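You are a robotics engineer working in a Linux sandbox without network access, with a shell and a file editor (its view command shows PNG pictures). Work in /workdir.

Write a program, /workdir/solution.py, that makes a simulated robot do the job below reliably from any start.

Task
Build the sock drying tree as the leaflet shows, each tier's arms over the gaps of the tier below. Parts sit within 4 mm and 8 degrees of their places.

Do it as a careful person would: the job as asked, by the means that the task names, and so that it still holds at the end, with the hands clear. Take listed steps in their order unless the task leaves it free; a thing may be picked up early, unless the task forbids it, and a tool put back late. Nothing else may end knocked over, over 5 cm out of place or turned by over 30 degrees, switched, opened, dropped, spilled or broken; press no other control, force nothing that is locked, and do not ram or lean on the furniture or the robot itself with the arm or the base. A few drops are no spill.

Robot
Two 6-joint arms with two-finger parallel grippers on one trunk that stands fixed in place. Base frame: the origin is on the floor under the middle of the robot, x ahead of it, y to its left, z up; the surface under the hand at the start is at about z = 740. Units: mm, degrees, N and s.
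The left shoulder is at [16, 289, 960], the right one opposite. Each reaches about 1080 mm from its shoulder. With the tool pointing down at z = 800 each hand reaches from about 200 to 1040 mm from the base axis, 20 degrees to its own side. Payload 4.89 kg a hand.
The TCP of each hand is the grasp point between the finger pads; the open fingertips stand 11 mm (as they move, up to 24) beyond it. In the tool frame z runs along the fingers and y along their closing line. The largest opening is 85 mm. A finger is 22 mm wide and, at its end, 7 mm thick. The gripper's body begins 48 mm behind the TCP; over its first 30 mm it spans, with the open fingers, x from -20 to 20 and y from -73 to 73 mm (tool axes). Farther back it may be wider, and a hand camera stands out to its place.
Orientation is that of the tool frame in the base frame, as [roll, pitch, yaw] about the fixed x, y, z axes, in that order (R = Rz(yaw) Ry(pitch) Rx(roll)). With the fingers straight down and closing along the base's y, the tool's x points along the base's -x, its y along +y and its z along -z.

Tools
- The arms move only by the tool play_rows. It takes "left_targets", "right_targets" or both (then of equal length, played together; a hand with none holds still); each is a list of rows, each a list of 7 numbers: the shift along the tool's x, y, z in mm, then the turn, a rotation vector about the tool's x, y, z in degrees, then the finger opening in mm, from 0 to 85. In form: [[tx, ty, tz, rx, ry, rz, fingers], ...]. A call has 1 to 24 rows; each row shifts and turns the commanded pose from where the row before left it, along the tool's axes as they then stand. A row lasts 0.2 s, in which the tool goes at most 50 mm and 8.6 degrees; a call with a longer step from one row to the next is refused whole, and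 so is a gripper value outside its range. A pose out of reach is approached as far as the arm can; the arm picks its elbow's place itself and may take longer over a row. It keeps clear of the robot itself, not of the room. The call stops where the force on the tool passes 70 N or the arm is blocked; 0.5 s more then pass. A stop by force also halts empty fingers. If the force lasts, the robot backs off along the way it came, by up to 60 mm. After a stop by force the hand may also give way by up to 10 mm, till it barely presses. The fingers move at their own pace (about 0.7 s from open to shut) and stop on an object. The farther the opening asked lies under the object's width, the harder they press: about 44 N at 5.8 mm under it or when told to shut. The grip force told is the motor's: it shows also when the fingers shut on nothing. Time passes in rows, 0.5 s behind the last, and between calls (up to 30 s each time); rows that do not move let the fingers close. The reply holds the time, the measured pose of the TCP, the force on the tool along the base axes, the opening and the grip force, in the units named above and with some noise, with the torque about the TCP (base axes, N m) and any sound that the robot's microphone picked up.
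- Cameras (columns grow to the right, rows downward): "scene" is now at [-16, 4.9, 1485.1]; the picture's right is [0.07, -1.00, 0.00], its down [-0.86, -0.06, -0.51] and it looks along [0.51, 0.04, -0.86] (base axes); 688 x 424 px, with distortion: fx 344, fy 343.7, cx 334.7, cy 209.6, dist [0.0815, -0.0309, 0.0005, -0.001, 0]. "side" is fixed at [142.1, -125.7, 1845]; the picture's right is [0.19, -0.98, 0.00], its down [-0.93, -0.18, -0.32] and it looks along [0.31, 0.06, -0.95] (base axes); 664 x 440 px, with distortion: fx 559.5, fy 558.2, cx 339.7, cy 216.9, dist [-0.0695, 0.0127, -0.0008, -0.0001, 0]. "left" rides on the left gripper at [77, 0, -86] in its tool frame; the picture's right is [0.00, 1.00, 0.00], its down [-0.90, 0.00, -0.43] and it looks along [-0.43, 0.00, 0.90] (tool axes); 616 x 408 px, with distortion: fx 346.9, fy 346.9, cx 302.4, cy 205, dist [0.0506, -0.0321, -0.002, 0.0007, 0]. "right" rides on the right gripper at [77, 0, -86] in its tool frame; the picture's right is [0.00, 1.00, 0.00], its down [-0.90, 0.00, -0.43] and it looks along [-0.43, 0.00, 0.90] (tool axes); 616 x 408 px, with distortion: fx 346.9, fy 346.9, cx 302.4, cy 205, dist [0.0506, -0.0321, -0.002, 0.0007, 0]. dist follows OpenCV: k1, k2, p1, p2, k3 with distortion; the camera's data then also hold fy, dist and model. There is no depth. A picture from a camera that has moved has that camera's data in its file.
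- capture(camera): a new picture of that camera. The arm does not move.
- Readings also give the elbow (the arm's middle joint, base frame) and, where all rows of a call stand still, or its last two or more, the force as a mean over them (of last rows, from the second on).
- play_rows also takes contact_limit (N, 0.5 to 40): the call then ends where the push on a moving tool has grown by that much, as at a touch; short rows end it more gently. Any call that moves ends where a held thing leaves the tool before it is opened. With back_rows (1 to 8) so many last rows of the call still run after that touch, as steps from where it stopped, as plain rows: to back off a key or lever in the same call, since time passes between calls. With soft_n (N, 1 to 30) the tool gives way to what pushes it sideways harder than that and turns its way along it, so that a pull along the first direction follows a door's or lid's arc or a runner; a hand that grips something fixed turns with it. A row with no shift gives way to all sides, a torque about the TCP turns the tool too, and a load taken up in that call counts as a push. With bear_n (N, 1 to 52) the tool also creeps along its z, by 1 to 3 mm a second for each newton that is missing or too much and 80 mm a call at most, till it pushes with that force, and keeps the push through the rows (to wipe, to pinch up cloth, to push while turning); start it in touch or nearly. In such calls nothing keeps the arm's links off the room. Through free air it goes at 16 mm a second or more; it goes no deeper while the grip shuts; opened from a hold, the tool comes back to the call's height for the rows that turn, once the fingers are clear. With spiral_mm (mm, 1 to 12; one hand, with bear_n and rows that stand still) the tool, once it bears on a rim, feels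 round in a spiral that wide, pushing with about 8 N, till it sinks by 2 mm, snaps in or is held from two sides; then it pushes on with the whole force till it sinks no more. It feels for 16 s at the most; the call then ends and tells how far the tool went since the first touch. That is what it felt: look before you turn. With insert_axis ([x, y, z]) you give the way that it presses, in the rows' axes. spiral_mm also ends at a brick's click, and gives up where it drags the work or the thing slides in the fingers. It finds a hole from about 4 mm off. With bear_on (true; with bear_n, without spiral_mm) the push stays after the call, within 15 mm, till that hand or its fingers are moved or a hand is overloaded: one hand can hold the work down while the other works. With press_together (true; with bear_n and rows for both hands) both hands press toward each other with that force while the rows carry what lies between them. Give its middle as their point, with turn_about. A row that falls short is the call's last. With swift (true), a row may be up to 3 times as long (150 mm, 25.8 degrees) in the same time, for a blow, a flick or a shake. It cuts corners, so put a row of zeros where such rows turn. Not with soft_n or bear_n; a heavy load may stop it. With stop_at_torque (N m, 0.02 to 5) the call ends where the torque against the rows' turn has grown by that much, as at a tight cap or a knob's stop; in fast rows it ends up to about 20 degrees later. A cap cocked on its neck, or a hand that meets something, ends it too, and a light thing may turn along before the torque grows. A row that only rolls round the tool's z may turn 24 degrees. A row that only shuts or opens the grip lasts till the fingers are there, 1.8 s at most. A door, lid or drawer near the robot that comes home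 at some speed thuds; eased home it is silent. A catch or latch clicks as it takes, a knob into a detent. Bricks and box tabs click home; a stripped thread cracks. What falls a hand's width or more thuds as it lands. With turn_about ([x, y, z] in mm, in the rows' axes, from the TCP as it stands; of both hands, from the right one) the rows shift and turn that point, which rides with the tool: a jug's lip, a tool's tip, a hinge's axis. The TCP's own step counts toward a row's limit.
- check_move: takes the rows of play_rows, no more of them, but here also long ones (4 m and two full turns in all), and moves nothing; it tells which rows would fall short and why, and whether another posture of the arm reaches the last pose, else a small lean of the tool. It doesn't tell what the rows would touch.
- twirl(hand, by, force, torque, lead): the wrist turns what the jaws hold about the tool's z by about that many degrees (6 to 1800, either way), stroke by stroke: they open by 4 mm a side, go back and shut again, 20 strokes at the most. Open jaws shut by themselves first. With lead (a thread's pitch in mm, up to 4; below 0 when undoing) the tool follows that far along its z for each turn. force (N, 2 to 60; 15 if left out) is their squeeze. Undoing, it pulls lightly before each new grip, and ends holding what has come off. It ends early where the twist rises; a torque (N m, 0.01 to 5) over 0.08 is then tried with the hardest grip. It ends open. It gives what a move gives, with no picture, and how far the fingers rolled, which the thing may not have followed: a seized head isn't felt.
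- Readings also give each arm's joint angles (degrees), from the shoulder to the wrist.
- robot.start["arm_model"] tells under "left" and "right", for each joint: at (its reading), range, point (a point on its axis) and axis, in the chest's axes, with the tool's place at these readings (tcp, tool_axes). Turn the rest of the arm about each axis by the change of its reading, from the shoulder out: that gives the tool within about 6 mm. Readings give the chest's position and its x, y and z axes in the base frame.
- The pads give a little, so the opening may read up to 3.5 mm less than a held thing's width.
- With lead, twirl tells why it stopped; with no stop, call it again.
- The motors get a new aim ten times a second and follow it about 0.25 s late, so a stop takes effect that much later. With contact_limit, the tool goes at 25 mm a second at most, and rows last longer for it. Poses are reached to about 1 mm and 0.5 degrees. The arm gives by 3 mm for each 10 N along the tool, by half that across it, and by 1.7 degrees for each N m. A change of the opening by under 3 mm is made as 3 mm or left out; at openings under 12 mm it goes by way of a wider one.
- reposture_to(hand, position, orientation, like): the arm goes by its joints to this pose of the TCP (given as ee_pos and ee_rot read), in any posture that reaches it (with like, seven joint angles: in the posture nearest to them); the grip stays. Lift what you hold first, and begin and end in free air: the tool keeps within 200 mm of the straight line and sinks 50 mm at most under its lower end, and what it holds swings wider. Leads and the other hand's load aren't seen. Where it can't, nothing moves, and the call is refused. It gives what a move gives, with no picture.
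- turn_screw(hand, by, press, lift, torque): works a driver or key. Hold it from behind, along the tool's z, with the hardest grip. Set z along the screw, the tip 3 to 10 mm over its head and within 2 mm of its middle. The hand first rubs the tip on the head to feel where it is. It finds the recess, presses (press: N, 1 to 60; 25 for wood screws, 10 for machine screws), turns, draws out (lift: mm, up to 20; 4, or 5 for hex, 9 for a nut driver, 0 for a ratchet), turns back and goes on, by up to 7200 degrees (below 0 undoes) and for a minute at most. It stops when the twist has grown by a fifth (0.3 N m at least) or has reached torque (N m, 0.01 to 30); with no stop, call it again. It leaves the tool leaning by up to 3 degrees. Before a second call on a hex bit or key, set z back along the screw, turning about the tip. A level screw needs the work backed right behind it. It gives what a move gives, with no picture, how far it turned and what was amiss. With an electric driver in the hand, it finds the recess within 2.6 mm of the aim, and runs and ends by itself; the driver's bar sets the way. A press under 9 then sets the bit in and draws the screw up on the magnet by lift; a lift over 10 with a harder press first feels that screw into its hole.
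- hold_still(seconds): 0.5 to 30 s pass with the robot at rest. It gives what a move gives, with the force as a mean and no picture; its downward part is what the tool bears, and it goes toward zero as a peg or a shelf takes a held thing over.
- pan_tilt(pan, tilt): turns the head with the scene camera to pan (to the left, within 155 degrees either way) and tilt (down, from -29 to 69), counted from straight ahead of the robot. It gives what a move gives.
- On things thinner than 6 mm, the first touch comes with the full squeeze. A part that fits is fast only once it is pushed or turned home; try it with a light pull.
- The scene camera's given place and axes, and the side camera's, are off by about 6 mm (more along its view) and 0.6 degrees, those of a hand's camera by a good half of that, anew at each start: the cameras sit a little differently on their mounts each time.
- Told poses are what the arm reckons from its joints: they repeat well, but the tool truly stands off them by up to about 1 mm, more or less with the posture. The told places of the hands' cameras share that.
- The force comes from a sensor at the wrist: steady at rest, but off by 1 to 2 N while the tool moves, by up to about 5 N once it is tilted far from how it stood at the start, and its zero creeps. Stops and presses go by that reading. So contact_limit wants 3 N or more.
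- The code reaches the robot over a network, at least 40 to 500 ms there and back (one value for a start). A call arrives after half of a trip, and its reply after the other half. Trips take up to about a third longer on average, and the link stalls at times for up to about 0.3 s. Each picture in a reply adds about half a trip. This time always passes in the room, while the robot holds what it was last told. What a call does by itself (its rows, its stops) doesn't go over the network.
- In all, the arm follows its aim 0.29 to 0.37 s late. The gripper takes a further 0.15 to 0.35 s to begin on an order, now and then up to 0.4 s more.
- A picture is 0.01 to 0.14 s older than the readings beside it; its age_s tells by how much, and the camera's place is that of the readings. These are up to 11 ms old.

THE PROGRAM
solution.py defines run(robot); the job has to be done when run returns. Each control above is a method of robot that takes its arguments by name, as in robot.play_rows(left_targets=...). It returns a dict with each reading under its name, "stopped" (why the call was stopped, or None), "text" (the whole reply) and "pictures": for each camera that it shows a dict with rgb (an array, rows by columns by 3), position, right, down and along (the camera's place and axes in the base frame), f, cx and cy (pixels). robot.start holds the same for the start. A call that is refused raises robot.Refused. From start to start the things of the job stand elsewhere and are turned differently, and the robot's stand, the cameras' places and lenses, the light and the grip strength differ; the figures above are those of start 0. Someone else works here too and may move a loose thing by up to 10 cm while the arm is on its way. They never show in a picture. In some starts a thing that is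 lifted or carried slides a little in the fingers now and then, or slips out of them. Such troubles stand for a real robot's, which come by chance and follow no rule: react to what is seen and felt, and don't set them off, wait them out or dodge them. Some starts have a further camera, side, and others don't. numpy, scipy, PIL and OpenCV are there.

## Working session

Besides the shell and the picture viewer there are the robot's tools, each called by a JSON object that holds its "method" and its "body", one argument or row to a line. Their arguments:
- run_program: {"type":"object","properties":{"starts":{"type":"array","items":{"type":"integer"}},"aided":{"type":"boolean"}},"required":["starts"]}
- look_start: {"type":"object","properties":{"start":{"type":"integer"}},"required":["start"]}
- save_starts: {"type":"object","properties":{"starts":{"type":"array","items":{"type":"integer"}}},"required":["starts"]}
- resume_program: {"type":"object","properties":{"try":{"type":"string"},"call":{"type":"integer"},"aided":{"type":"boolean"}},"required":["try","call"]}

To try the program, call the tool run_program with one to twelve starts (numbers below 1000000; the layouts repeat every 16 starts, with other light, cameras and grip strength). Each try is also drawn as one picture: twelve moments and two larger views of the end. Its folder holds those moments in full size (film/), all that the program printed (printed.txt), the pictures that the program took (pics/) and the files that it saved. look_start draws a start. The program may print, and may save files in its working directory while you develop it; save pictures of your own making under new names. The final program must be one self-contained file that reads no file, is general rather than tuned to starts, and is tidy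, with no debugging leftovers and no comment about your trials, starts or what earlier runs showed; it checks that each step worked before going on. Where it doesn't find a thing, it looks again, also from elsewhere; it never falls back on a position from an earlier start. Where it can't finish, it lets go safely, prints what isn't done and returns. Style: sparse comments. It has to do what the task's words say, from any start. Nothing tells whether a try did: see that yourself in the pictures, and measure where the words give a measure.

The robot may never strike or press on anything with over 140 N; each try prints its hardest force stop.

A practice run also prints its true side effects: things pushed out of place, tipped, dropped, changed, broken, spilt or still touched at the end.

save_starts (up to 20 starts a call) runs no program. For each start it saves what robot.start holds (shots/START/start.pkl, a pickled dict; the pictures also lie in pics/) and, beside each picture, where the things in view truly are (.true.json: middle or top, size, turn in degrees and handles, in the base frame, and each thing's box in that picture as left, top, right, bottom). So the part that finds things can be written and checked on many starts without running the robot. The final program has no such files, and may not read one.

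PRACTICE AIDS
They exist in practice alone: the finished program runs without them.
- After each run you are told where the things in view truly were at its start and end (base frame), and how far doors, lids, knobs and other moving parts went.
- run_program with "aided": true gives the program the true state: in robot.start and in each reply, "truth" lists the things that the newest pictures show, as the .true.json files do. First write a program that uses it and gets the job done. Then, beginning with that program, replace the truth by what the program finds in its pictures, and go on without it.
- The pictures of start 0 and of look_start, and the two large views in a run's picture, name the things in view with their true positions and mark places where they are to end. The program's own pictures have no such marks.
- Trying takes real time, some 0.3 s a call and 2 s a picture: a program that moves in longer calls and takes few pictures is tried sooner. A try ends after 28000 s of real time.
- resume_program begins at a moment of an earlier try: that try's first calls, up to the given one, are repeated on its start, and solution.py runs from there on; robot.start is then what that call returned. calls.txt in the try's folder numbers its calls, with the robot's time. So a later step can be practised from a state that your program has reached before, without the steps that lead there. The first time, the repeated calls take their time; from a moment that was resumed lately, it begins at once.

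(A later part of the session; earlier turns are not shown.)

```bash
cd /workdir/dev; cat b_find.py c_motion.py
```

```text
# ---------------------------------------------------------------- spotting parts

TABLE_BOX = ((150, -750), (950, 750))


class Plan:
    """A picture redrawn as the level plane at height z, seen from above."""

    def __init__(self, view, z, cell, box=TABLE_BOX):
        self.z, self.cell, self.low = z, cell, np.array(box[0], float)
        xs, ys = (np.arange(a, b, cell) for a, b in zip(*box))
        points = np.stack([*np.meshgrid(xs, ys, indexing='ij'), np.full((len(xs), len(ys)), z)], -1)
        self.uv = view.pixels(points).astype(np.float32)
        self.seen = view.shows(self.uv) & ((points - view.eye) @ view.pose[:3, 2] > 0)

    def of(self, image):
        return cv2.remap(image, self.uv, None, cv2.INTER_LINEAR) * self.seen

    def ring(self, image, inner, outer, sector=None):
        n = int(outer / self.cell) + 1
        x, y = np.mgrid[-n:n + 1, -n:n + 1] * self.cell
        kernel = (np.hypot(x, y) >= inner) & (np.hypot(x, y) <= outer)
        if sector is not None:
            kernel &= abs(wrap(np.degrees(np.arctan2(y, x)) - sector)) < 23
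        return cv2.filter2D(image, -1, np.float32(kernel / kernel.sum()), borderType=cv2.BORDER_CONSTANT)

    def along(self, image, angle, length):
        n = int(length / 2 / self.cell)
        kernel = np.zeros((2 * n + 1, 2 * n + 1), np.float32)
        np.add.at(kernel, tuple(np.rint(n + np.outer(heading(angle)[:2], np.linspace(-n, n, 6 * n))).astype(int)), 1)
        return cv2.filter2D(np.float32(image), -1, kernel / kernel.sum(), borderType=cv2.BORDER_CONSTANT)

    def peaks(self, score, least, apart, most=12):
        score, found = score.copy(), []
        while len(found) < most and score.max() > least:
            i, j = np.unravel_index(score.argmax(), score.shape)
            found.append((np.r_[self.low + self.cell * np.array([i, j]), self.z], (i, j)))
            cv2.circle(score, (int(j), int(i)), int(apart / self.cell), 0, -1)
        return found


def table_edge(view, table, foot):
    """The y at which the wooden top ends on the right; a wall with fittings stands beyond it."""
    plan = Plan(view, table, 4.0, ((foot[0] - 100, foot[1] - 850), (foot[0] + 450, foot[1] - 430)))
    yellow = plan.of(view.level[..., 0] - view.level[..., 2])
    step = np.convolve(np.median(yellow[:, 6:] - yellow[:, :-6], 0), np.ones(5) / 5, 'same')
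    return plan.low[1] + plan.cell * (step.argmax() + 3) if step.max() > 0.08 else foot[1] - 560


def spot_leaflet(view, table, foot):
    """The middle of the leaflet's lower edge behind the foot, with x pointing away from its face."""
    plan = Plan(view, table, 4.0, (foot[:2] + (100, -420), foot[:2] + (520, 420)))
    blue = plan.of(view.level[..., 2] * 2 - view.level[..., 0])
    best, found = 0.0, pose((foot[0] + 250, foot[1], table))
    for angle in range(-24, 25, 3):
        behind, before = (cv2.warpAffine(blue, np.c_[np.eye(2), side * 2 * heading(angle)[1::-1]], blue.shape[::-1],
                                         borderMode=cv2.BORDER_REPLICATE) for side in (-1, 1))
        score = plan.along(np.clip(behind - before, -0.1, 0.25), angle + 90, 420)
        if score.max() > max(best, 0.1):
            best, found = score.max(), pose(plan.peaks(score, 0, 0, 1)[0][0]) @ turn(Z, angle)
    return found


def spot_foot(view, table):
    """Pale discs of the foot's size, best first."""
    plan = Plan(view, table + 18, 3.0)
    blue = plan.of(view.level[..., 2] * 2 - view.level[..., 0])
    steps = [plan.ring(blue, 80, 89, a) - plan.ring(blue, 96, 106, a) for a in range(0, 360, 45)]
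    score = np.clip(steps, -0.3, 0.3).mean(0) / 0.3 * plan.ring(plan.of(view.tints['white']), 30, 85)
    return [pose((*p[:2], table + HUB_HEIGHT)) for p, _ in plan.peaks(score, 0.3, 100, 3)]


def spot_green(view, z):
    plan = Plan(view, z, 2.5)
    green = plan.of(view.tints['green'])
    return [p for p, _ in plan.peaks(plan.ring(green, 0, 30) - plan.ring(green, 55, 70), 0.25, 55)]


def spot_knobs(view, z):
    """Small wooden things that stand out from their ground, best first."""
    plan = Plan(view, z, 2.0)
    wood = plan.of(view.tints['wood'])
    around = [plan.ring(wood + ~plan.seen, 28, 36, a) for a in range(0, 360, 45)]
    return [p for p, _ in plan.peaks(plan.ring(wood, 0, 13) - np.sort(around, 0)[-3:].mean(0), 0.45, 35)]


def spot_changes(before, after, z, tint, known):
    """Places where something of that tint has appeared, other than the known parts."""
    change = cv2.GaussianBlur(after.level - before.level, (0, 0), 1.0)
    change = np.linalg.norm(change - np.median(change, (0, 1)), axis=2)
    fresh = ramp(change, 0.06, 0.16) * after.tints[tint]
    for shape, T in known[1:]:
        for u, v in after.pixels(apply(T, shape.edges[::15, 0])):
            cv2.circle(fresh, (int(u), int(v)), 5, 0, -1)
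    plan = Plan(after, z, 3.0)
    fresh = plan.of(fresh)
    return [p for p, _ in plan.peaks(plan.ring(fresh, 0, 16) - plan.ring(fresh, 40, 55), 0.25, 90)]


def spot_bars(view, z, box=TABLE_BOX, least=0.35):
    """Wooden bars of an arm's size, as middle and direction, best first."""
    plan = Plan(view, z, 2.0, box)
    yellow = plan.of(cv2.GaussianBlur(view.rgb[..., 0] - view.rgb[..., 2], (0, 0), 0.6))
    yellow = cv2.GaussianBlur(yellow, (0, 0), 0.7)
    wood = plan.of(view.tints['wood']) * cv2.erode(np.uint8(plan.seen), np.ones((11, 11)))
    best, angles = np.zeros_like(yellow), np.zeros_like(yellow)
    for angle in range(0, 180, 2):
        across = heading(angle + 90)[1::-1]
        flanks = [cv2.warpAffine(yellow, np.c_[np.eye(2), side * across * 10 / plan.cell], yellow.shape[::-1])
                  for side in (-1, 1)]
        ridge = wood * np.clip((yellow - np.maximum(*flanks)) / (0.4 * np.maximum(yellow, 10)), -0.3, 1)
        score = plan.along(ridge, angle, 132)
        angles[score > best] = angle
        best = np.maximum(best, score)
    bars = []
    while len(bars) < 12:
        top = plan.peaks(best, least, 0, 1)
        if not top:
            break
        middle, (i, j) = top[0]
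        bars.append((middle, heading(angles[i, j])))
        ends = [np.array([j, i]) + side * heading(angles[i, j])[1::-1] * 100 / plan.cell for side in (-1, 1)]
        cv2.line(best, *(tuple(map(int, end)) for end in ends), 0, 11)
    return bars


# ---------------------------------------------------------------- hands

SLACK = np.array([4, 4, 3, 4, 4, 9])


class Trouble(Exception):
    """A step did not work; the part is looked for and tried again."""


def blend(A, B, s):
    return pose(A[:3, 3] + s * (B[:3, 3] - A[:3, 3]), A[:3, :3] @ rotation(s * rotvec(A[:3, :3].T @ B[:3, :3])))


def twist(A, B):
    return np.linalg.norm(rotvec(A[:3, :3].T @ B[:3, :3]))


def line(A, B, step=35.0, swing=7.5):
    count = int(max(distance(A, B) / step, twist(A, B) / swing)) + 1
    return [blend(A, B, (k + 1) / count) for k in range(count)]


def raised(T, height):
    return pose(height * Z) @ T


class Hand:
    def __init__(self, robot, name):
        self.robot, self.name = robot, name
        self.side = 1 if name == 'left' else -1
        model = robot.start['arm_model'][name]
        self.used = [i for i, axis in enumerate(model['axis']) if any(axis)]
        chest = pose(robot.start['chest position'], np.array(robot.start['chest axes']).T)
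        self.home = np.array(model['at'])[self.used]
        self.limits = np.array(model['range'])[self.used]
        self.hinges = apply(chest, model['point'])[self.used]
        self.axes = unit(np.array(model['axis'])[self.used] @ chest[:3, :3].T)
        self.home_tool = chest @ frame(model['tcp'], model['tool_axes'][2], model['tool_axes'][0])
        self.read(robot.start)
        self.aim, self.opening = self.pose, min(self.width, 85.0)
        self.lens = inverse(self.pose) @ View(robot.start['pictures'][name]).told
        self.mount, self.balance = np.eye(4), np.ones(3)
        self.load = None
        self.wall = -np.inf

    def read(self, reply):
        def value(key):
            return np.array(reply[f'{self.name}_{key}'], float)

        self.pose = pose(value('ee_pos'), Rotation.from_euler('xyz', value('ee_rot'), degrees=True).as_matrix())
        self.joints = value('joint angles')[self.used]
        self.width = float(value('grip_width'))
        self.force = value('mean force' if f'{self.name}_mean force' in reply else 'contact_force')

    def forward(self, joints):
        """Tool pose, joint points and joint axes at these joint angles."""
        T, points, axes = np.eye(4), [], []
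        for hinge, axis, R in zip(self.hinges, self.axes, rotation(self.axes * (joints - self.home)[:, None])):
            points.append(apply(T, hinge))
            axes.append(T[:3, :3] @ axis)
            T = T @ pose(hinge - R @ hinge, R)
        return T @ self.home_tool, np.array(points), np.array(axes)

    def solve(self, T):
        """Joint angles that reach T in the starting posture with the wrist off the wall, or None."""
        joints = self.home.copy()
        for _ in range(40):
            now, points, axes = self.forward(joints)
            pointing = now[:3, 2]
            miss = np.r_[(T[:3, 3] - now[:3, 3]) / 300, T[:3, 2] - pointing]
            if abs(miss).max() < 1e-3:
                break
            J = np.c_[np.cross(axes, now[:3, 3] - points) / 300, np.cross(axes, pointing)][:5].T
            step = np.degrees(np.linalg.solve(J.T @ J + 1e-4 * np.eye(5), J.T @ miss))
            joints[:5] += step / max(1, abs(step).max() / 20)
        else:
            return None
        joints[5] = wrap(joints[5] + rotvec(T[:3, :3] @ now[:3, :3].T) @ axes[5])
        fits = (joints > self.limits[:, 0] + SLACK).all() and (joints < self.limits[:, 1] - SLACK).all()
        return joints if fits and 15 < joints[4] < 165 and points[3:, 1].min() > self.wall else None

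    def bend(self, T):
        joints = self.solve(T)
        return np.inf if joints is None else joints[2]

    def swing(self, A, B):
        """A straight way from A to B on which the wrist turns the way round that its joints allow."""
        first, last = self.solve(A), self.solve(B)
        first = self.joints if first is None else first
        knots = [A] + [pose(A[:3, 3] + s * (B[:3, 3] - A[:3, 3]), self.forward(first + s * (last - first))[0][:3, :3])
                       for s in (0.25, 0.5, 0.75) if twist(A, B) > 30 or abs(last - first).max() > 90] + [B]
        return [T for a, b in zip(knots, knots[1:]) for T in line(a, b)]

    def rows(self, path):
        steps = [inverse(a) @ b for a, b in zip([self.aim] + path, path)]
        return [[*map(float, D[:3, 3]), *map(float, rotvec(D[:3, :3])), float(self.opening)] for D in steps]

    def can_follow(self, path):
        knots = [path[i] for i in np.unique(np.linspace(0, len(path) - 1, 24).round().astype(int))]
        try:
            return 'short' not in self.robot.check_move(**{f'{self.name}_targets': self.rows(knots)})['text']
        except self.robot.Refused:
            return False

    def play(self, path, **options):
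        """Follows the poses; returns why it stopped early, or None."""
        while path:
            count = int(np.ceil(len(path) / np.ceil(len(path) / 24)))
            part, path = path[:count], path[count:]
            reply = self.robot.play_rows(**{f'{self.name}_targets': self.rows(part)}, **options)
            self.read(reply)
            self.aim = self.pose if reply['stopped'] else part[-1]
            if reply['stopped']:
                return reply['stopped']
        return None

    def refresh(self):
        self.read(self.robot.hold_still(seconds=0.5))

    def is_empty(self):
        return self.width < self.load.width - 4

    def check_load(self):
        if self.load and self.is_empty():
            raise Trouble(f'the {self.load.shape.name} slipped out')

    def follow(self, path):
        """Moves through free air and checks the arrival and the load."""
        goal = path[-1]
        for _ in range(3):
            stopped = self.play(path + [goal])
            self.check_load()
            if stopped:
                raise Trouble(f'the {self.name} hand was stopped: {stopped}')
            if distance(self.pose, goal) < 1.5 and twist(self.pose, goal) < 0.9:
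                return
            self.aim = self.pose
            if distance(self.pose, goal) > 25:
                break
            path = line(self.pose, goal, 10)
        if distance(self.pose, goal) > 4:
            raise Trouble(f'the {self.name} hand fell short')

    def move(self, goal, step=35.0):
        self.follow(line(self.aim, goal, step))

    def grip(self, opening):
        self.opening = opening
        self.play([self.aim] * 3)

    def solids(self):
        held = [(self.load.shape, self.pose @ self.load.grip)] if self.load else []
        return [(gripper(self.width), self.pose)] + held


class Load:
    def __init__(self, shape, grip, width):
        self.shape, self.grip, self.width = shape, grip, width
        self.tries = 0
```

```bash
cd /workdir/dev; sed -n 1,330p d_task.py
```

```text
# ---------------------------------------------------------------- the job

STEPS = [(STEM, None), (ARM, 0), (ARM, 1), (ARM, 2)] * 3 + [(FINIAL, None)]
DEPTH = {STEM: 18.0, ARM: 24.0, FINIAL: 12.0}
THICKNESS = {STEM: 28.0, ARM: 12.0, FINIAL: 30.0}
OPENING = {STEM: 42.0, ARM: 21.0, FINIAL: 44.0}
HOLD_AT = {STEM: 48.0, ARM: 42.0, FINIAL: 20.0}
GRIP_BACK = {STEM: 14.0, ARM: 15.0, FINIAL: 8.0}
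STORED_AT = {STEM: 23.0, ARM: 22.0, FINIAL: 17.0}
SLANTS = {STEM: (0, 12, 22, 35, 47, 60, 72), ARM: (45, 55, 65, 78, 90, 110), FINIAL: (0, 12, 22, 35, 47, 60, 72)}
GOOD_FIT = 0.55
STAND_OFF = 16.0
POKES = [(0, 0), (-2, 0), (2, 0), (0, 1.8), (0, -1.8), (-4, 0), (4, 0)]
ATTEMPTS = 8


def end_for_end(T):
    return T @ pose(2 * HOLD_AT[ARM] * Z) @ turn(X, 180)


def upward(tool):
    """The way up that leaves a part midway between the open fingers."""
    return unit(Z - tool[2, 1] * tool[:3, 1])


def shifted(T, way):
    return pose(way) @ T


class Job:
    def __init__(self, robot):
        self.robot = robot
        self.hands = self.left, self.right = Hand(robot, 'left'), Hand(robot, 'right')
        self.table = 740.0
        self.scene_shift = np.zeros(3)
        self.backdrop = None
        self.keep_out = []
        self.tree = []
        self.loose = {STEM: [], ARM: [], FINIAL: []}
        self.vacant = {STEM: [], ARM: [], FINIAL: []}
        self.lost_at = None
        self.at_socket = None
        self.setbacks = 0

    def other(self, hand):
        return self.right if hand is self.left else self.left

    def whim(self, size):
        """Shakes up a choice once the first choices have failed."""
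        return size * min(self.setbacks, 3) * RANDOM.normal()

    # ------------------------------------------------------------ moving about

    def standing(self):
        return self.tree + self.keep_out + [(shape, T) for shape, poses in self.loose.items() for T in poses]

    def touches(self, body, path, margin, obstacles):
        for T in path:
            points = apply(T, body)
            if points[:, 2].min() < self.table + margin:
                return True
            for shape, at in obstacles:
                near = points[np.linalg.norm(points - at[:3, 3], axis=1) < shape.size + margin]
                if len(near) and shape.contains(apply(inverse(at), near), margin).any():
                    return True
        return False

    def blocked(self, hand, path, margin):
        body = gripper(hand.opening).surface(np.clip(margin, 3, 10))
        if hand.load:
            body = np.r_[body, apply(hand.load.grip, hand.load.shape.edges[::20, 0])]
        return self.touches(body, path, margin, self.standing() + self.other(hand).solids())

    def route(self, hand, goal, then=()):
        """A clear way up, across and down to the goal, from where the hand can go on to `then`."""
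        if any(hand.solve(T) is None for T in (goal, *then)):
            return None
        start = hand.aim
        low = max(start[2, 3], goal[2, 3])
        for height in (None, *(low + np.arange(0, 260, 35))):
            A, B = (start, goal) if height is None else (raised(T, height - T[2, 3]) for T in (start, goal))
            if hand.solve(B) is None:
                continue
            across = hand.swing(A, B)
            if self.blocked(hand, across, 22.0):
                continue
            path = line(start, A, 25) + across + line(B, goal, 20)
            if self.blocked(hand, line(B, goal, 15), 2.0):
                return None
            return path if hand.can_follow(path + list(then)) else None
        return None

    def travel(self, hand, goals):
        """Goes to the first of the goals that can be reached."""
        for goal in goals:
            path = self.route(hand, goal)
            if path:
                hand.follow(path)
                return
        raise Trouble(f'the {hand.name} hand has no clear way')

    def park(self, hand):
        spots = [frame((x, y * hand.side, self.table + 290), -Z, -X) for x, y in ((470, 320), (520, 280), (520, 380))]
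        if distance(hand.pose, spots[0]) > 5:
            self.travel(hand, spots)

    def back_off(self, hand, height=75.0):
        way, start = upward(hand.pose), hand.pose
        hand.aim = start
        hand.follow(line(start, shifted(start, 30 * way), 10)
                    + line(shifted(start, 30 * way), shifted(start, height * way), 20))

    def viewpoint(self, hand, target, azimuth, elevation, reach):
        back = np.cos(np.radians(elevation)) * heading(azimuth) + np.sin(np.radians(elevation)) * Z
        return frame(target + reach * back, -back, heading(azimuth - 90)) @ inverse(hand.lens)

    def overlook(self, hand, target, reach, asides=(0, 60, -60), elevations=(72, 89)):
        hand.opening = 85.0
        self.travel(hand, [self.viewpoint(hand, target, 180 - hand.side * aside, elevation, reach + farther)
                           for farther in (0, 80, 160) for aside in asides for elevation in elevations])
        return self.look(hand)

    # ------------------------------------------------------------ finding the foot and the tree

    def look(self, hand):
        screens = [(gripper(h.width), h.pose) for h in self.hands]
        return View(self.robot.capture(camera=hand.name)['pictures'][hand.name], hand.mount, hand.balance, screens)

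    def look_round(self):
        for hand in self.hands:
            self.park(hand)
        view = View(self.robot.capture(camera='scene')['pictures']['scene'])
        view.pose = pose(self.scene_shift) @ view.pose
        return view

    def fit_foot(self, view):
        for T in spot_foot(view, self.table)[:2]:
            above = [(shape, pose((T - self.tree[0][1])[:3, 3]) @ P) for shape, P in self.tree[1:]]
            guess = search([view], Guess(FOOT, T, (4, 4, 4, 0.2, 0.2, 1)), above)
            guess = Guess(FOOT, guess.pose, (3, 3, 0.5 if self.tree[1:] else 3, 0.2, 0.2, 0.1))
            refine([view], [guess], above)
            if guess.fit > GOOD_FIT:
                trials = [Guess(SOCKET, guess.pose @ turn(Z, a), (0.4, 0.4, 0.4, 0.1, 0.1, 8)) for a in range(0, 60, 15)]
                for trial in trials:
                    refine([view], [trial], above, reaches=(2, 2, 1.5, 1.5))
                return max(trials, key=lambda g: g.fit).pose
        return None

    def find_foot(self, hand, scene):
        spots = [T[:3, 3] for T in spot_foot(scene, self.table) if 200 < T[0, 3] < 800 and abs(T[1, 3]) < 400]
        spots += [np.array([x, y, self.table]) for y in (0, 150, -150) for x in (420, 560)]
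        height = self.tree[-1][1][2, 3] - self.table + 30 if self.tree[1:] else 0
        for spot in spots:
            view = self.overlook(hand, spot + height * Z, 270)
            foot = self.fit_foot(view)
            if foot is not None:
                return foot, view
        raise Trouble('the foot is not to be seen')

    def calibrate(self, hand, foot):
        """Finds how the hand's camera sits, and where the foot is, from several views of the foot."""
        views = []
        hand.opening = 85.0
        for azimuth, elevation, reach in ((180, 75, 270), (235, 62, 185), (150, 65, 175), (70, 62, 185), (110, 35, 230)):
            self.travel(hand, [self.viewpoint(hand, foot[:3, 3], hand.side * azimuth, elevation + up, reach + up)
                               for up in (0, 12, 24)])
            views.append(self.look(hand))
            seen = self.fit_foot(views[-1])
            if seen is None or distance(seen, foot) > (20 if len(views) < 3 else 6):
                raise Trouble('the foot is not where it was')
            if len(views) == 1:
                foot = raised(seen, self.table + HUB_HEIGHT - seen[2, 3])
                hand.mount = hand.mount @ pose((foot[:3, 3] - seen[:3, 3]) @ views[0].pose[:3, :3])
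            for view in views:
                view.pose = view.told @ hand.mount
            guess = Guess(FOOT, foot, (8, 8, 4, 0.05, 0.05, 4))
            hand.mount = hand.mount @ refine(views, [guess], slack=(0.5, 0.06), mount_slack=(3.5, 0.4),
                                             reaches=(12, 8, 5, 3, 2, 1.5, 1.5))
            foot = guess.pose
        if guess.fit < GOOD_FIT:
            raise Trouble('the views of the foot disagree')
        dish = apply(foot, [55 * heading(a) - 28 * Z for a in range(0, 360, 10)])
        white = np.median(sample(views[0].rgb, views[0].pixels(dish)), 0)
        hand.balance = hand.balance * white.mean() / white
        return foot

    def prepare(self):
        self.tree = []
        for hand in self.hands:
            hand.mount = np.eye(4)
        scene = self.look_round()
        foot, _ = self.find_foot(self.right, scene)
        self.right.wall = table_edge(scene, self.table, foot[:3, 3]) + 25
        self.keep_out = [(LEAFLET, spot_leaflet(scene, self.table, foot[:3, 3]))]
        for hand in (self.right, self.left):
            foot = self.calibrate(hand, foot)
            self.park(hand)
        self.table = foot[2, 3] - HUB_HEIGHT
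        for T in spot_foot(scene, self.table):
            if distance(T, foot) < 35:
                self.scene_shift[:2] += (foot - T)[:2, 3]
        self.backdrop = scene
        self.tree = [(FOOT, foot)]

    def top(self):
        """Index of the tree's topmost stem, or of the foot."""
        return max(i for i, (shape, _) in enumerate(self.tree) if shape in (FOOT, STEM))

    def fit_top(self, views, extra=()):
        index = self.top()
        shape, T = self.tree[index]
        around = self.tree[:index] + self.tree[index + 1:] + list(extra)
        base = Guess(shape, T, (1, 1, 0.7, 0.4, 0.4, 1.5))
        refine(views, [base], around)
        if base.fit < GOOD_FIT:
            base = search(views, Guess(shape, T, (3, 3, 0.7, 0.7, 0.7, 5)), around)
            refine(views, [base], around)
        if base.fit < GOOD_FIT:
            raise Trouble('the tree is not where it was')
        return base.pose

    def locate_tree(self, hand):
        """Finds the tree afresh, in case it was moved."""
        seen, view = self.find_foot(hand, self.look_round())
        shape, T = self.tree[self.top()]
        if shape is STEM:
            centred = shifted(T, (seen - T)[:3, 3] * (1, 1, 0))
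            trials = [search([view], Guess(STEM, centred @ turn(Z, a), (1.5, 1.5, 0.5, 0.3, 0.3, 8)), count=600)
                      for a in range(-30, 31, 15)]
            for trial in trials:
                refine([view], [trial])
            seen = max(trials, key=lambda g: g.fit).pose
        angle = wrap(bearing(seen[:3, 0]) - bearing(T[:3, 0]), 120 if shape is STEM else 60)
        if np.linalg.norm((seen - T)[:2, 3]) > 3 or abs(angle) > 4:
            motion = pose((*seen[:2, 3], 0)) @ turn(Z, angle) @ pose((*-T[:2, 3], 0))
            self.tree = [(shape, motion @ P) for shape, P in self.tree]

    # ------------------------------------------------------------ finding loose parts

    def stored(self, shape, T):
        """T set true at the height of its rack or cup if it is nearly so, else None."""
        axis = unit(T[:3, 2] * (1, 1, 0)) if shape is ARM else Z
        true = frame(apply(T, HOLD_AT[shape] * Z) - HOLD_AT[shape] * axis, axis, T[:3, 0] + 1e-6 * T[:3, 1])
        rise = self.table + STORED_AT[shape] - true[2, 3]
        return raised(true, rise) if abs(rise) < 3 and angle_between(axis, T[:3, 2]) < 3 else None

    def around(self, shape, T):
        """What may hide a loose part: the tree, and the cup that it stands in."""
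        return self.tree + ([(CUP, T)] if shape is not ARM and T[2, 2] > 0.97 else [])

    def seeds(self, view, shape, spot=None):
        """For each likely part in the view, the poses that it may rest in, with the play of each."""
        if shape is ARM:
            box = TABLE_BOX if spot is None else (spot[:2] - 260, spot[:2] + 260)
            return [[(frame(p - HOLD_AT[ARM] * d, d, Z), (3, 3, 8, 4, 4, 2))]
                    for p, d in spot_bars(view, self.table + 20, box)]
        middle, tilts = (28.0, (66, 113)) if shape is STEM else (14.0, (88,))
        z = self.table + STORED_AT[shape] + middle
        points = spot_green(view, z) if shape is STEM else spot_knobs(view, z)
        if spot is not None and all(np.linalg.norm((p - spot)[:2]) > 20 for p in points):
            points.append(np.r_[spot[:2], z])
        groups = []
        for p in points:
            low = view.eye + (p - view.eye) * (view.eye[2] - self.table - middle) / (view.eye[2] - p[2])
            rests = [(p, yaw, 0, 1.5) for yaw in range(0, 120 if shape is STEM else 1, 30)]
            rests += [(low, yaw, tilt, 8) for tilt in tilts for yaw in range(0, 360, 30)]
            rests += [(low, yaw, 180, 3) for yaw in range(0, 120 if shape is STEM else 0, 30)]
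            groups.append([(pose(at) @ turn(Z, yaw) @ turn(Y, tilt) @ turn(Z, 60) @ pose(-middle * Z),
                            (5, 5, 5, play, play, 12)) for at, yaw, tilt, play in rests])
        return groups

    def right_way_round(self, views, T):
        trials = [Guess(ARM_ENDS, P, (0.2, 0.2, 1.5, 0.1, 0.1, 0.1), P) for P in (T, end_for_end(T))]
        for trial in trials:
            refine(views, [trial], self.tree, slack=(0.1, 0.02), reaches=(1.5, 1.5))
        return trials[0].fit >= trials[1].fit

    def fit_loose(self, views, shape, rests):
        best = None
        for T, spread in rests:
            middle = apply(T, (HOLD_AT[ARM] if shape is ARM else 20) * Z)
            guess = Guess(shape, T, spread, frame(middle, views[0].eye - middle, X))
            search(views, guess, self.around(shape, T), 600)
            refine(views, [guess], self.around(shape, guess.pose))
            if shape is ARM and not self.right_way_round(views, guess.pose):
                guess = Guess(ARM, end_for_end(guess.pose), (2,) * 6)
                refine(views, [guess], self.tree)
            if best is None or guess.fit > best.fit:
                best = guess
            if best.fit > 0.8:
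                break
        return best

    def inspect(self, shape, spot):
        """The loose parts of this shape about the spot, from two views."""
        hand = self.left if spot[1] > self.tree[0][1][1, 3] else self.right
        views = [self.overlook(hand, spot, 310)]
        groups = self.seeds(views[0], shape, spot)
        if not groups:
            return []
        views.append(self.overlook(hand, spot, 290, (110, 75, -70, 150), (68, 78)))
        found = []
        for guess in sorted((self.fit_loose(views, shape, rests) for rests in groups), key=lambda g: -g.fit):
            middle = apply(guess.pose, 20 * Z)
            known = any(shape.contains(apply(inverse(T), middle[None]), 3)[0] for T in found + [T for _, T in self.tree])
            if guess.fit > GOOD_FIT + 0.07 and not known:
                true = self.stored(shape, guess.pose)
                found.append(guess.pose if true is None else true)
        return found

    def find(self, shape):
        """Renews the list of loose parts of this shape: strays first, then the stored ones."""
        scene, foot = self.look_round(), self.tree[0][1][:3, 3]
        spots = [apply(rests[0][0], 25 * Z) for rests in self.seeds(scene, shape)]
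        spots = [p for p in spots if 110 < np.linalg.norm((p - foot)[:2]) < 560]
        if shape is ARM and len(spots) > 2:
            spots.insert(0, np.median(spots, 0))
        if self.lost_at is not None:
            below = np.r_[self.lost_at[:2], self.table + 15]
            strays = spot_changes(self.backdrop, scene, self.table + 12, shape.tint, self.tree)
            spots = sorted(strays, key=lambda p: np.linalg.norm(p - below))[:3] + [below] + spots
        spots += [foot + (x, y, -20) for y in (0, 270, -270, 480) for x in (-60, 130)]
        for spot in spots:
            try:
                found = self.inspect(shape, spot)
            except Trouble as trouble:
                print(f'Looking for the {shape.name}: {trouble}.')
                continue
```

```bash
cd /workdir/dev; sed -n '331,$p' d_task.py; cat dbg.py
```

```text
            if found:
                order = -1 if shape is ARM else 1
                self.loose[shape] = sorted(found, key=lambda T: (self.stored(shape, T) is not None, order * T[0, 3]))
                return
        raise Trouble(f'no loose {shape.name} is to be seen')

    # ------------------------------------------------------------ picking up

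    def grasps(self, hand, shape, T):
        """Tool poses that hold the part with the fingers off its support, best first."""
        axis, point = T[:3, 2], apply(T, HOLD_AT[shape] * Z)
        away = unit((point - hand.hinges[0]) * (1, 1, 0))
        if axis[2] > 0.9:
            radials = [T[:3, :3] @ heading(a) for a in range(0, 360, 60 if shape is STEM else 30)]
        else:
            radials = [rotation(axis * roll) @ unit(Z - axis[2] * axis) for roll in (0, 9, -9, 18, -18)]
        floor = apply(T, shape.edges[:, 0])[:, 2].min() - (0 if self.stored(shape, T) is None else 8)
        fingers = gripper(OPENING[shape]).corners()
        options = []
        for slant in SLANTS[shape]:
            c, s = np.cos(np.radians(slant)), np.sin(np.radians(slant))
            for radial, flip in ((r, f) for r in radials for f in (1, -1)[:1 + bool(slant)]):
                back = c * axis + s * radial
                tool = frame(point + GRIP_BACK[shape] * back, -back, flip * (c * radial - s * axis))
                lack = max(0.0, floor + 1.5 - apply(tool, fingers)[:, 2].min()) / max(back[2], 0.1)
                if back[2] < 0.55 or GRIP_BACK[shape] + lack > 24.5:
                    continue
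                cost = slant + 70 * abs(tool[2, 1]) + lack + self.whim(6)
                cost += 0.08 * angle_between(tool[:3, 0], -away) if axis[2] > 0.9 else 16 * (flip < 0)
                options.append((cost, shifted(tool, lack * back)))
        return [tool for _, tool in sorted(options, key=lambda option: option[0])]

    def way_out(self, shape, T):
        in_socket = T[2, 3] > self.table + 30 and np.linalg.norm((T - self.tree[0][1])[:2, 3]) < 55 and T[2, 2] > 0.5
        return T[:3, 2] if in_socket else Z

    def can_grasp(self, hand, shape, part, grasp):
        down = [shifted(grasp, height * upward(grasp)) for height in (60, 40, 25, 15, 7, 0)]
        if any(hand.bend(T) > 157 for T in (grasp, down[0], raised(grasp, 120), raised(grasp, 180))):
            return False
        return not self.touches(gripper(OPENING[shape]).surface(3), down, 0.5, self.standing())

    def plans(self, step):
        """Hand, part, grasp and the tool pose before the socket. Last come grasps that only serve to
        lay a stray part back."""
        shape = step[0]
        for direct in (True, False):
            for part in list(self.loose[shape]):
                nearest = self.left if part[1, 3] > self.tree[0][1][1, 3] else self.right
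                for hand in (nearest, self.other(nearest)):
                    for grasp in self.grasps(hand, shape, part):
                        if not self.can_grasp(hand, shape, part, grasp):
                            continue
                        load = Load(shape, inverse(grasp) @ part, THICKNESS[shape])
                        berth = next(self.berths(hand, step, load, 16) if direct else self.lay_bys(hand, load), None)
                        if berth is not None:
                            yield hand, part, grasp, berth if direct else None

    def pick(self, hand, shape, part, grasp):
        seen = Guess(shape, part, (3, 3, 0.8, 0.5, 0.5, 7 if shape is STEM else 1.5), pose(apply(part, HOLD_AT[shape] * Z)))
        views = [self.look(hand)]
        search(views, seen, self.around(shape, part), 600)
        refine(views, [seen], self.around(shape, seen.pose))
        others = [T for T in self.loose[shape] if T is not part]
        self.loose[shape] = []
        if seen.fit < GOOD_FIT or shape is ARM and not self.right_way_round(views, seen.pose):
            raise Trouble(f'the {shape.name} is not where it was')
        if shape is FINIAL:
            seen.pose = frame(seen.pose[:3, 3], seen.pose[:3, 2], part[:3, 0])
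        grasp = seen.pose @ inverse(part) @ grasp
        way = upward(grasp)
        hand.follow(line(hand.aim, shifted(grasp, 50 * way), 15)
                    + line(shifted(grasp, 50 * way), shifted(grasp, 26 * way), 12))
        if hand.play(line(hand.aim, grasp, 3) + [grasp], contact_limit=8):
            if distance(hand.pose, grasp) > 5:
                self.back_off(hand, 50)
                raise Trouble(f'the fingers met something beside the {shape.name}')
            hand.play([shifted(hand.aim, way)] * 2)
        hand.grip(0.0)
        if abs(hand.width - THICKNESS[shape]) > 3.5:
            hand.grip(OPENING[shape])
            self.back_off(hand, 50)
            raise Trouble(f'the fingers missed the {shape.name}')
        hand.load = Load(shape, inverse(hand.pose) @ seen.pose, hand.width)
        self.loose[shape] = others
        if self.stored(shape, seen.pose) is not None:
            self.vacant[shape].append(seen.pose)
        out = shifted(hand.aim, 26 * self.way_out(shape, seen.pose))
        hand.follow(line(hand.aim, out, 6) + line(out, raised(out, 44), 20))

    def lay_bys(self, hand, load):
        """Tool poses that hold the part just over an emptied place of its rack or cups."""
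        tools = [raised(T, 30) @ turn(Z, a) @ inverse(load.grip)
                 for T in self.vacant[load.shape][::-1] for a in range(0, 360, 10)]
        body = gripper(OPENING[load.shape]).surface(3)
        for tool in sorted((T for T in tools if T[2, 2] < -0.5 and abs(T[2, 1]) < 0.3), key=lambda T: abs(T[2, 1]).round(1)):
            laid = raised(tool, -30)
            if max(hand.bend(tool), hand.bend(laid)) < 157 and not self.touches(body, [laid], 1, self.standing()):
                yield tool

    def lay_back(self, hand):
        shape = hand.load.shape
        self.travel(hand, self.lay_bys(hand, hand.load))
        hand.play(line(hand.aim, raised(hand.aim, -33), 2), contact_limit=5)
        self.let_go(hand, OPENING[shape])
        self.loose[shape] = []

    def let_go(self, hand, opening):
        part = hand.pose @ hand.load.grip
        hand.load = None
        hand.grip(opening)
        self.back_off(hand)
        return part

    # ------------------------------------------------------------ fitting

    def seats(self, step):
        """The poses that the step's part may take on the tree."""
        shape, tube = step
        base, T = self.tree[self.top()]
        if shape is ARM:
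            return [T @ TUBES[tube] @ turn(Z, a) for a in range(0, 360, 5)]
        top = T if base is FOOT else T @ pose(STEM_PITCH * Z)
        turns = range(0, 360, 60) if base is FOOT else range(60, 360, 120) if shape is STEM else range(0, 360, 10)
        return [top @ turn(Z, a) for a in turns]

    def holding(self, step, load, out):
        """Tool poses that hold the part `out` mm before its place."""
        return [T @ pose(out * Z) @ inverse(load.grip) for T in self.seats(step)]

    def berths(self, hand, step, load, roll, like=None):
        """Tool poses before the socket from which the part can go in, with the fingers' closing line
        at most `roll` degrees off the level."""
        out = DEPTH[load.shape] + STAND_OFF
        like = frame(Z, -Z, -X) if like is None else like
        body = gripper(THICKNESS[load.shape] + 16).surface(3)
        pairs = [(ready, home) for ready, home in zip(self.holding(step, load, out), self.holding(step, load, 0))
                 if abs(ready[2, 1]) < np.sin(np.radians(roll)) and ready[2, 2] < -0.25]
        for ready, home in sorted(pairs, key=lambda p: angle_between(p[0][:3, 2], -Z) + 0.05 * twist(p[0], like)):
            path = [ready, home, shifted(home, 75 * upward(home))]
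            if all(hand.bend(T) < 159 for T in path) and not self.touches(body, path, 4, self.tree + self.keep_out):
                yield ready

    def watch(self, hand, step, berth=None):
        """Puts the hand's camera where it sees the socket past the tree's arms, and a slide of the part
        between the fingers that are to be at `berth`."""
        socket = self.seats(step)[0]
        mouth, axis = socket[:3, 3], socket[:3, 2]
        centre = (np.r_[self.tree[0][1][:2, 3], mouth[2]] + mouth) / 2 + 10 * Z
        slide = np.cross(np.cross(axis, X + 2 * Z) if berth is None else berth[:3, 1], axis)
        worker = [] if berth is None else [(gripper(30), berth), (gripper(30), raised(berth, 80))]
        hand.opening = 85.0
        body = gripper(hand.opening).surface(10)
        options = []
        for azimuth in range(60, 151, 10):
            for elevation, reach in ((20, 290), (32, 290), (20, 335), (20, 380)):
                tool = self.viewpoint(hand, centre, hand.side * azimuth, elevation, reach)
                sight = unit((tool @ hand.lens)[:3, 3] - mouth)
                ray = mouth + 14 * axis + np.outer(np.arange(25, 160, 5), sight)
                hidden = any(shape.contains(apply(inverse(T), ray), 9).any() for shape, T in self.tree if shape is ARM)
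                shows = abs(unit(np.cross(axis, sight)) @ unit(slide))
                merit = min(shows, 0.9) * 290 / reach - 0.3 * hidden - 0.002 * abs(azimuth - 105) - 0.004 * elevation + self.whim(0.08)
                options.append((merit, tool))
        options.sort(key=lambda option: -option[0])
        self.travel(hand, (tool for _, tool in options if not self.touches(body, [tool], 35, worker)))

    def fit_at_tree(self, hands, make_guess):
        """Fits the top of the tree, and a part at it, to the pictures of the hands."""
        views = [self.look(hand) for hand in hands]
        index, first = self.top(), make_guess()
        shape, T = self.tree[index][0], self.fit_top(views, [(first.shape, first.pose)])
        self.tree[index] = (shape, T)
        trials = []
        for part in (make_guess(), search(views, make_guess(), self.tree)):
            trials.append((part, Guess(shape, T, (1, 1, 0.7, 0.4, 0.4, 1.5))))
            refine(views, trials[-1], self.tree[:index] + self.tree[index + 1:])
        part, base = max(trials, key=lambda pair: pair[0].fit)
        self.tree[index] = (shape, base.pose)
        return part

    def measure(self, hand):
        """Finds how the part sits in the fingers now."""
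        load = hand.load
        T = hand.pose @ load.grip
        about = pose(apply(T, HOLD_AT[load.shape] * Z), hand.pose[:3, :3])
        for play in (5, 12):
            spread = (play, 0.6, play, 0.8, 1.5 * play, 5 if load.shape is STEM else 0.8)
            held = self.fit_at_tree(self.hands, lambda: Guess(load.shape, T, spread, about))
            if held.fit > GOOD_FIT - 0.08:
                load.grip = inverse(hand.pose) @ held.pose
                return
        raise Trouble(f'the held {load.shape.name} is not to be seen')

    def carry(self, hand, step, like):
        self.fit_top([self.look(self.other(hand))])
        for ready in self.berths(hand, step, hand.load, 35, like):
            path = self.route(hand, ready, [ready @ hand.load.grip @ pose(-40 * Z) @ inverse(hand.load.grip)])
            if path:
                hand.follow(path)
                return
        raise Trouble('the socket is out of reach')

    def before_socket(self, hand, step, out):
        return min(self.holding(step, hand.load, out), key=lambda T: twist(T, hand.pose))

    def line_up(self, hand, step):
        for _ in range(4):
            self.measure(hand)
            ready = self.before_socket(hand, step, DEPTH[step[0]] + STAND_OFF)
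            if distance(ready, hand.pose) < 4 and twist(ready, hand.pose) < 4:
                return
            if hand.solve(ready) is None or twist(ready, hand.pose) > 15:
                self.carry(hand, step, hand.pose)
            else:
                hand.move(ready, 10)
        raise Trouble(f'the {step[0].name} does not stay put in the fingers')

    def insert(self, hand, step):
        """Pushes the part in gently; where it meets the rim, tries again a little to one side."""
        depth = DEPTH[step[0]]
        for aside in POKES:
            self.line_up(hand, step)
            socket = self.seats(step)[0]
            near, home = (shifted(self.before_socket(hand, step, out), socket[:3, :2] @ aside) for out in (depth + 4, -0.7))
            for limit in (6, 10):
                way = (line(hand.aim, near, 4) + line(near, home, 1.6)) if limit == 6 else line(hand.aim, home, 1)
                hand.play(way + [home] * 2, contact_limit=limit)
                hand.check_load()
                short = apply(inverse(socket), (hand.pose @ hand.load.grip)[:3, 3])[2]
                if not 2.0 < short < depth - 6:
                    break
            if short < 5:
                return
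            hand.aim = hand.pose
            hand.move(shifted(hand.pose, (depth + STAND_OFF - short) * socket[:3, 2]), 5)
        raise Trouble(f'the {step[0].name} does not go in')

    def confirm(self, step, spread):
        """Looks whether the part that was left at the socket sits in its place; if so, it joins the tree."""
        def place():
            return min(self.seats(step), key=lambda T: twist(T, self.at_socket))

        part = self.fit_at_tree(self.hands, lambda: Guess(step[0], place(), spread, place()))
        error = inverse(place()) @ part.pose
        print('   seat error', error[:3, 3].round(1), round(angle_between(error[:3, 2], Z), 1))
        if part.fit > GOOD_FIT and np.linalg.norm(error[:3, 3]) < 3 and angle_between(error[:3, 2], Z) < 6:
            self.tree.append((step[0], part.pose))
            self.at_socket = None
        return part

    # ------------------------------------------------------------ steps

    def fetch(self, step):
        """Takes a loose part, with the other hand's camera on the socket."""
        shape = step[0]
        if not self.loose[shape]:
            self.find(shape)
        for hand, part, grasp, berth in self.plans(step):
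            hand.opening = OPENING[shape]
            path = self.route(hand, shifted(grasp, 60 * upward(grasp)), [grasp])
            if path:
                hand.follow(path)
                self.watch(self.other(hand), step, berth)
                self.pick(hand, shape, part, grasp)
                return hand, berth
        self.loose[shape] = []
        raise Trouble(f'the {shape.name} is out of reach')

    def add(self, step):
        shape = step[0]
        hand = next((hand for hand in self.hands if hand.load), None)
        if hand is None and self.at_socket is not None:
            for hand in self.hands:
                self.watch(hand, step)
            part = self.confirm(step, (3, 3, 8, 6, 6, 12))
            if self.at_socket is None:
                return
            self.at_socket = None
            if part.fit > GOOD_FIT + 0.07:
                self.loose[shape].insert(0, part.pose)
            hand = None
        if hand is None:
            hand, berth = self.fetch(step)
        else:
            berth = next(self.berths(hand, step, hand.load, 35), None) if hand.load.tries < 2 else None
            if berth is not None:
                self.watch(self.other(hand), step, berth)
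        if berth is None:
            self.lay_back(hand)
            raise Trouble(f'the {shape.name} needs another grip')
        hand.load.tries += 1
        try:
            self.carry(hand, step, berth)
            self.insert(hand, step)
        finally:
            part = hand.pose @ hand.load.grip
            self.at_socket = part if distance(part, self.seats(step)[0]) < 120 else None
        self.let_go(hand, THICKNESS[shape] + 16)
        self.confirm(step, (0.5, 0.5, 4, 1.5, 1.5, 2))
        if self.at_socket is not None:
            raise Trouble(f'the {shape.name} does not seem to sit in its place')

    def recover(self):
        """Takes stock after a step went wrong, and brings the hands back out of the way."""
        for hand in self.hands:
            hand.refresh()
            if hand.load and hand.is_empty():
                self.lost_at = hand.pose[:3, 3]
                self.loose[hand.load.shape] = []
                hand.load = None
                hand.grip(30.0)
                self.back_off(hand, 40)
        if self.tree:
            self.locate_tree(self.left if self.right.load else self.right)

    def persist(self, action, *arguments):
        for self.setbacks in range(ATTEMPTS):
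            try:
                if self.setbacks:
                    self.recover()
                return action(*arguments)
            except Trouble as trouble:
                print(f'Setback: {trouble}.')
        raise Trouble('too many setbacks')


def run(robot):
    job = Job(robot)
    try:
        job.persist(job.prepare)
        for step in STEPS:
            job.persist(job.add, step)
            job.lost_at = None
    except Trouble as trouble:
        print('GAVE UP', trouble)
    for hand in job.hands:
        job.park(hand)


# ================================================================ DEV ONLY
import pickle as _pk, time as _tm
np.set_printoptions(precision=2, suppress=True, linewidth=200)
_LOG = []
_F = open('log.txt', 'w')
_print = print
def print(*a, **k):
    _print(*a, file=_F, flush=True)
    if not str(a[0]).startswith(('  ', '>')): _print(*a, '@%d' % _STATE['calls'])
_STATE = {'t': 0, 'calls': 0}
_refine, _run = refine, run


def refine(views, guesses, standing=(), **kw):
    import sys
    before = [g.pose for g in guesses]
    out = _refine(views, guesses, standing, **kw)
    who = sys._getframe(1).f_code.co_name
    _LOG.append(dict(who=who, t=_STATE['t'], kw=kw, standing=[(s.name, T) for s, T in standing],
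                     views=[dict(told=v.told, pose=v.pose, fitted=v.fitted, screens=[(b.boxes, T) for b, T in v.screens], balance=v.bal, sig=v.sig) for v in views],
                     guesses=[dict(name=g.shape.name, pose=g.pose, before=b, prior=g.prior, about=g.about, spread=g.spread, fit=g.fit, support=g.support) for g, b in zip(guesses, before)]))
    print('   fit#%d %s' % (len(_LOG) - 1, who), ' | '.join('%s %.2f/%d %s d%s' % (g.shape.name, g.fit, g.support, g.pose[:3, 3].round(1).tolist(), g.drift().round(1).tolist()) for g in guesses),
          ('mount %s %s' % (out[:3, 3], rotvec(out[:3, :3]))) if 'mount_slack' in kw else '')
    return out


_vinit = View.__init__
def _view_init(self, picture, mount=np.eye(4), balance=(1, 1, 1), screens=()):
    _vinit(self, picture, mount, balance, screens); self.bal = balance; self.sig = int(picture['rgb'][::7, ::11].astype(int).sum())
View.__init__ = _view_init


def _trace(cls, name):
    f = getattr(cls, name)
    def g(self, *a, **k):
        def s(x):
            if isinstance(x, tuple): return '/'.join(s(y) for y in x)
            return getattr(x, 'name', None) or (str(x) if isinstance(x, (int, float, str)) else '.')
        print('>', name, *[s(x) for x in a], 't=%.0f call=%d cpu=%.0f' % (_STATE['t'], _STATE['calls'], _tm.process_time()))
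        try:
            return f(self, *a, **k)
        except Trouble as e:
            print('  !!', name, e); raise
    setattr(cls, name, g)


for _n in _TRACED.split():
    if hasattr(Job, _n): _trace(Job, _n)
_play = Hand.play
def _hplay(self, path, **o):
    goal = path[-1]
    r = _play(self, path, **o)
    print('   play', self.name[0], len(path), o or '', self.pose[:3, 3], 'e', (self.pose[:3, 3] - goal[:3, 3]).round(1), '%.1f' % twist(self.pose, goal), 'F', self.force.round(1), 'w', self.width, r or '')
    return r
Hand.play = _hplay


class _Robot:
    def __init__(self, r): self._r = r; self.start = r.start; self.Refused = r.Refused
    def __getattr__(self, n):
        f = getattr(self._r, n)
        def g(**k):
            _STATE['calls'] += 1
            r = f(**k)
            _STATE['t'] = r.get('time_s', _STATE['t'])
            if n == 'check_move' and 'short' in r['text']: print('   check:', r['text'][:230])
            extra = [l for l in r['text'].split('\n') if n != 'check_move' and n != 'capture' and not l.startswith(('left_', 'right_', 'chest', 'head', 'time', 'left joints', 'right joints'))]
            if extra: print('   extra:', extra)
            return r
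        return g


def run(robot):
    try:
        _run(_Robot(robot))
    finally:
        _pk.dump(_LOG, open('fits.pkl', 'wb'))
        print('END t=%.0f calls=%d cpu=%.0f' % (_STATE['t'], _STATE['calls'], _tm.process_time()))
```

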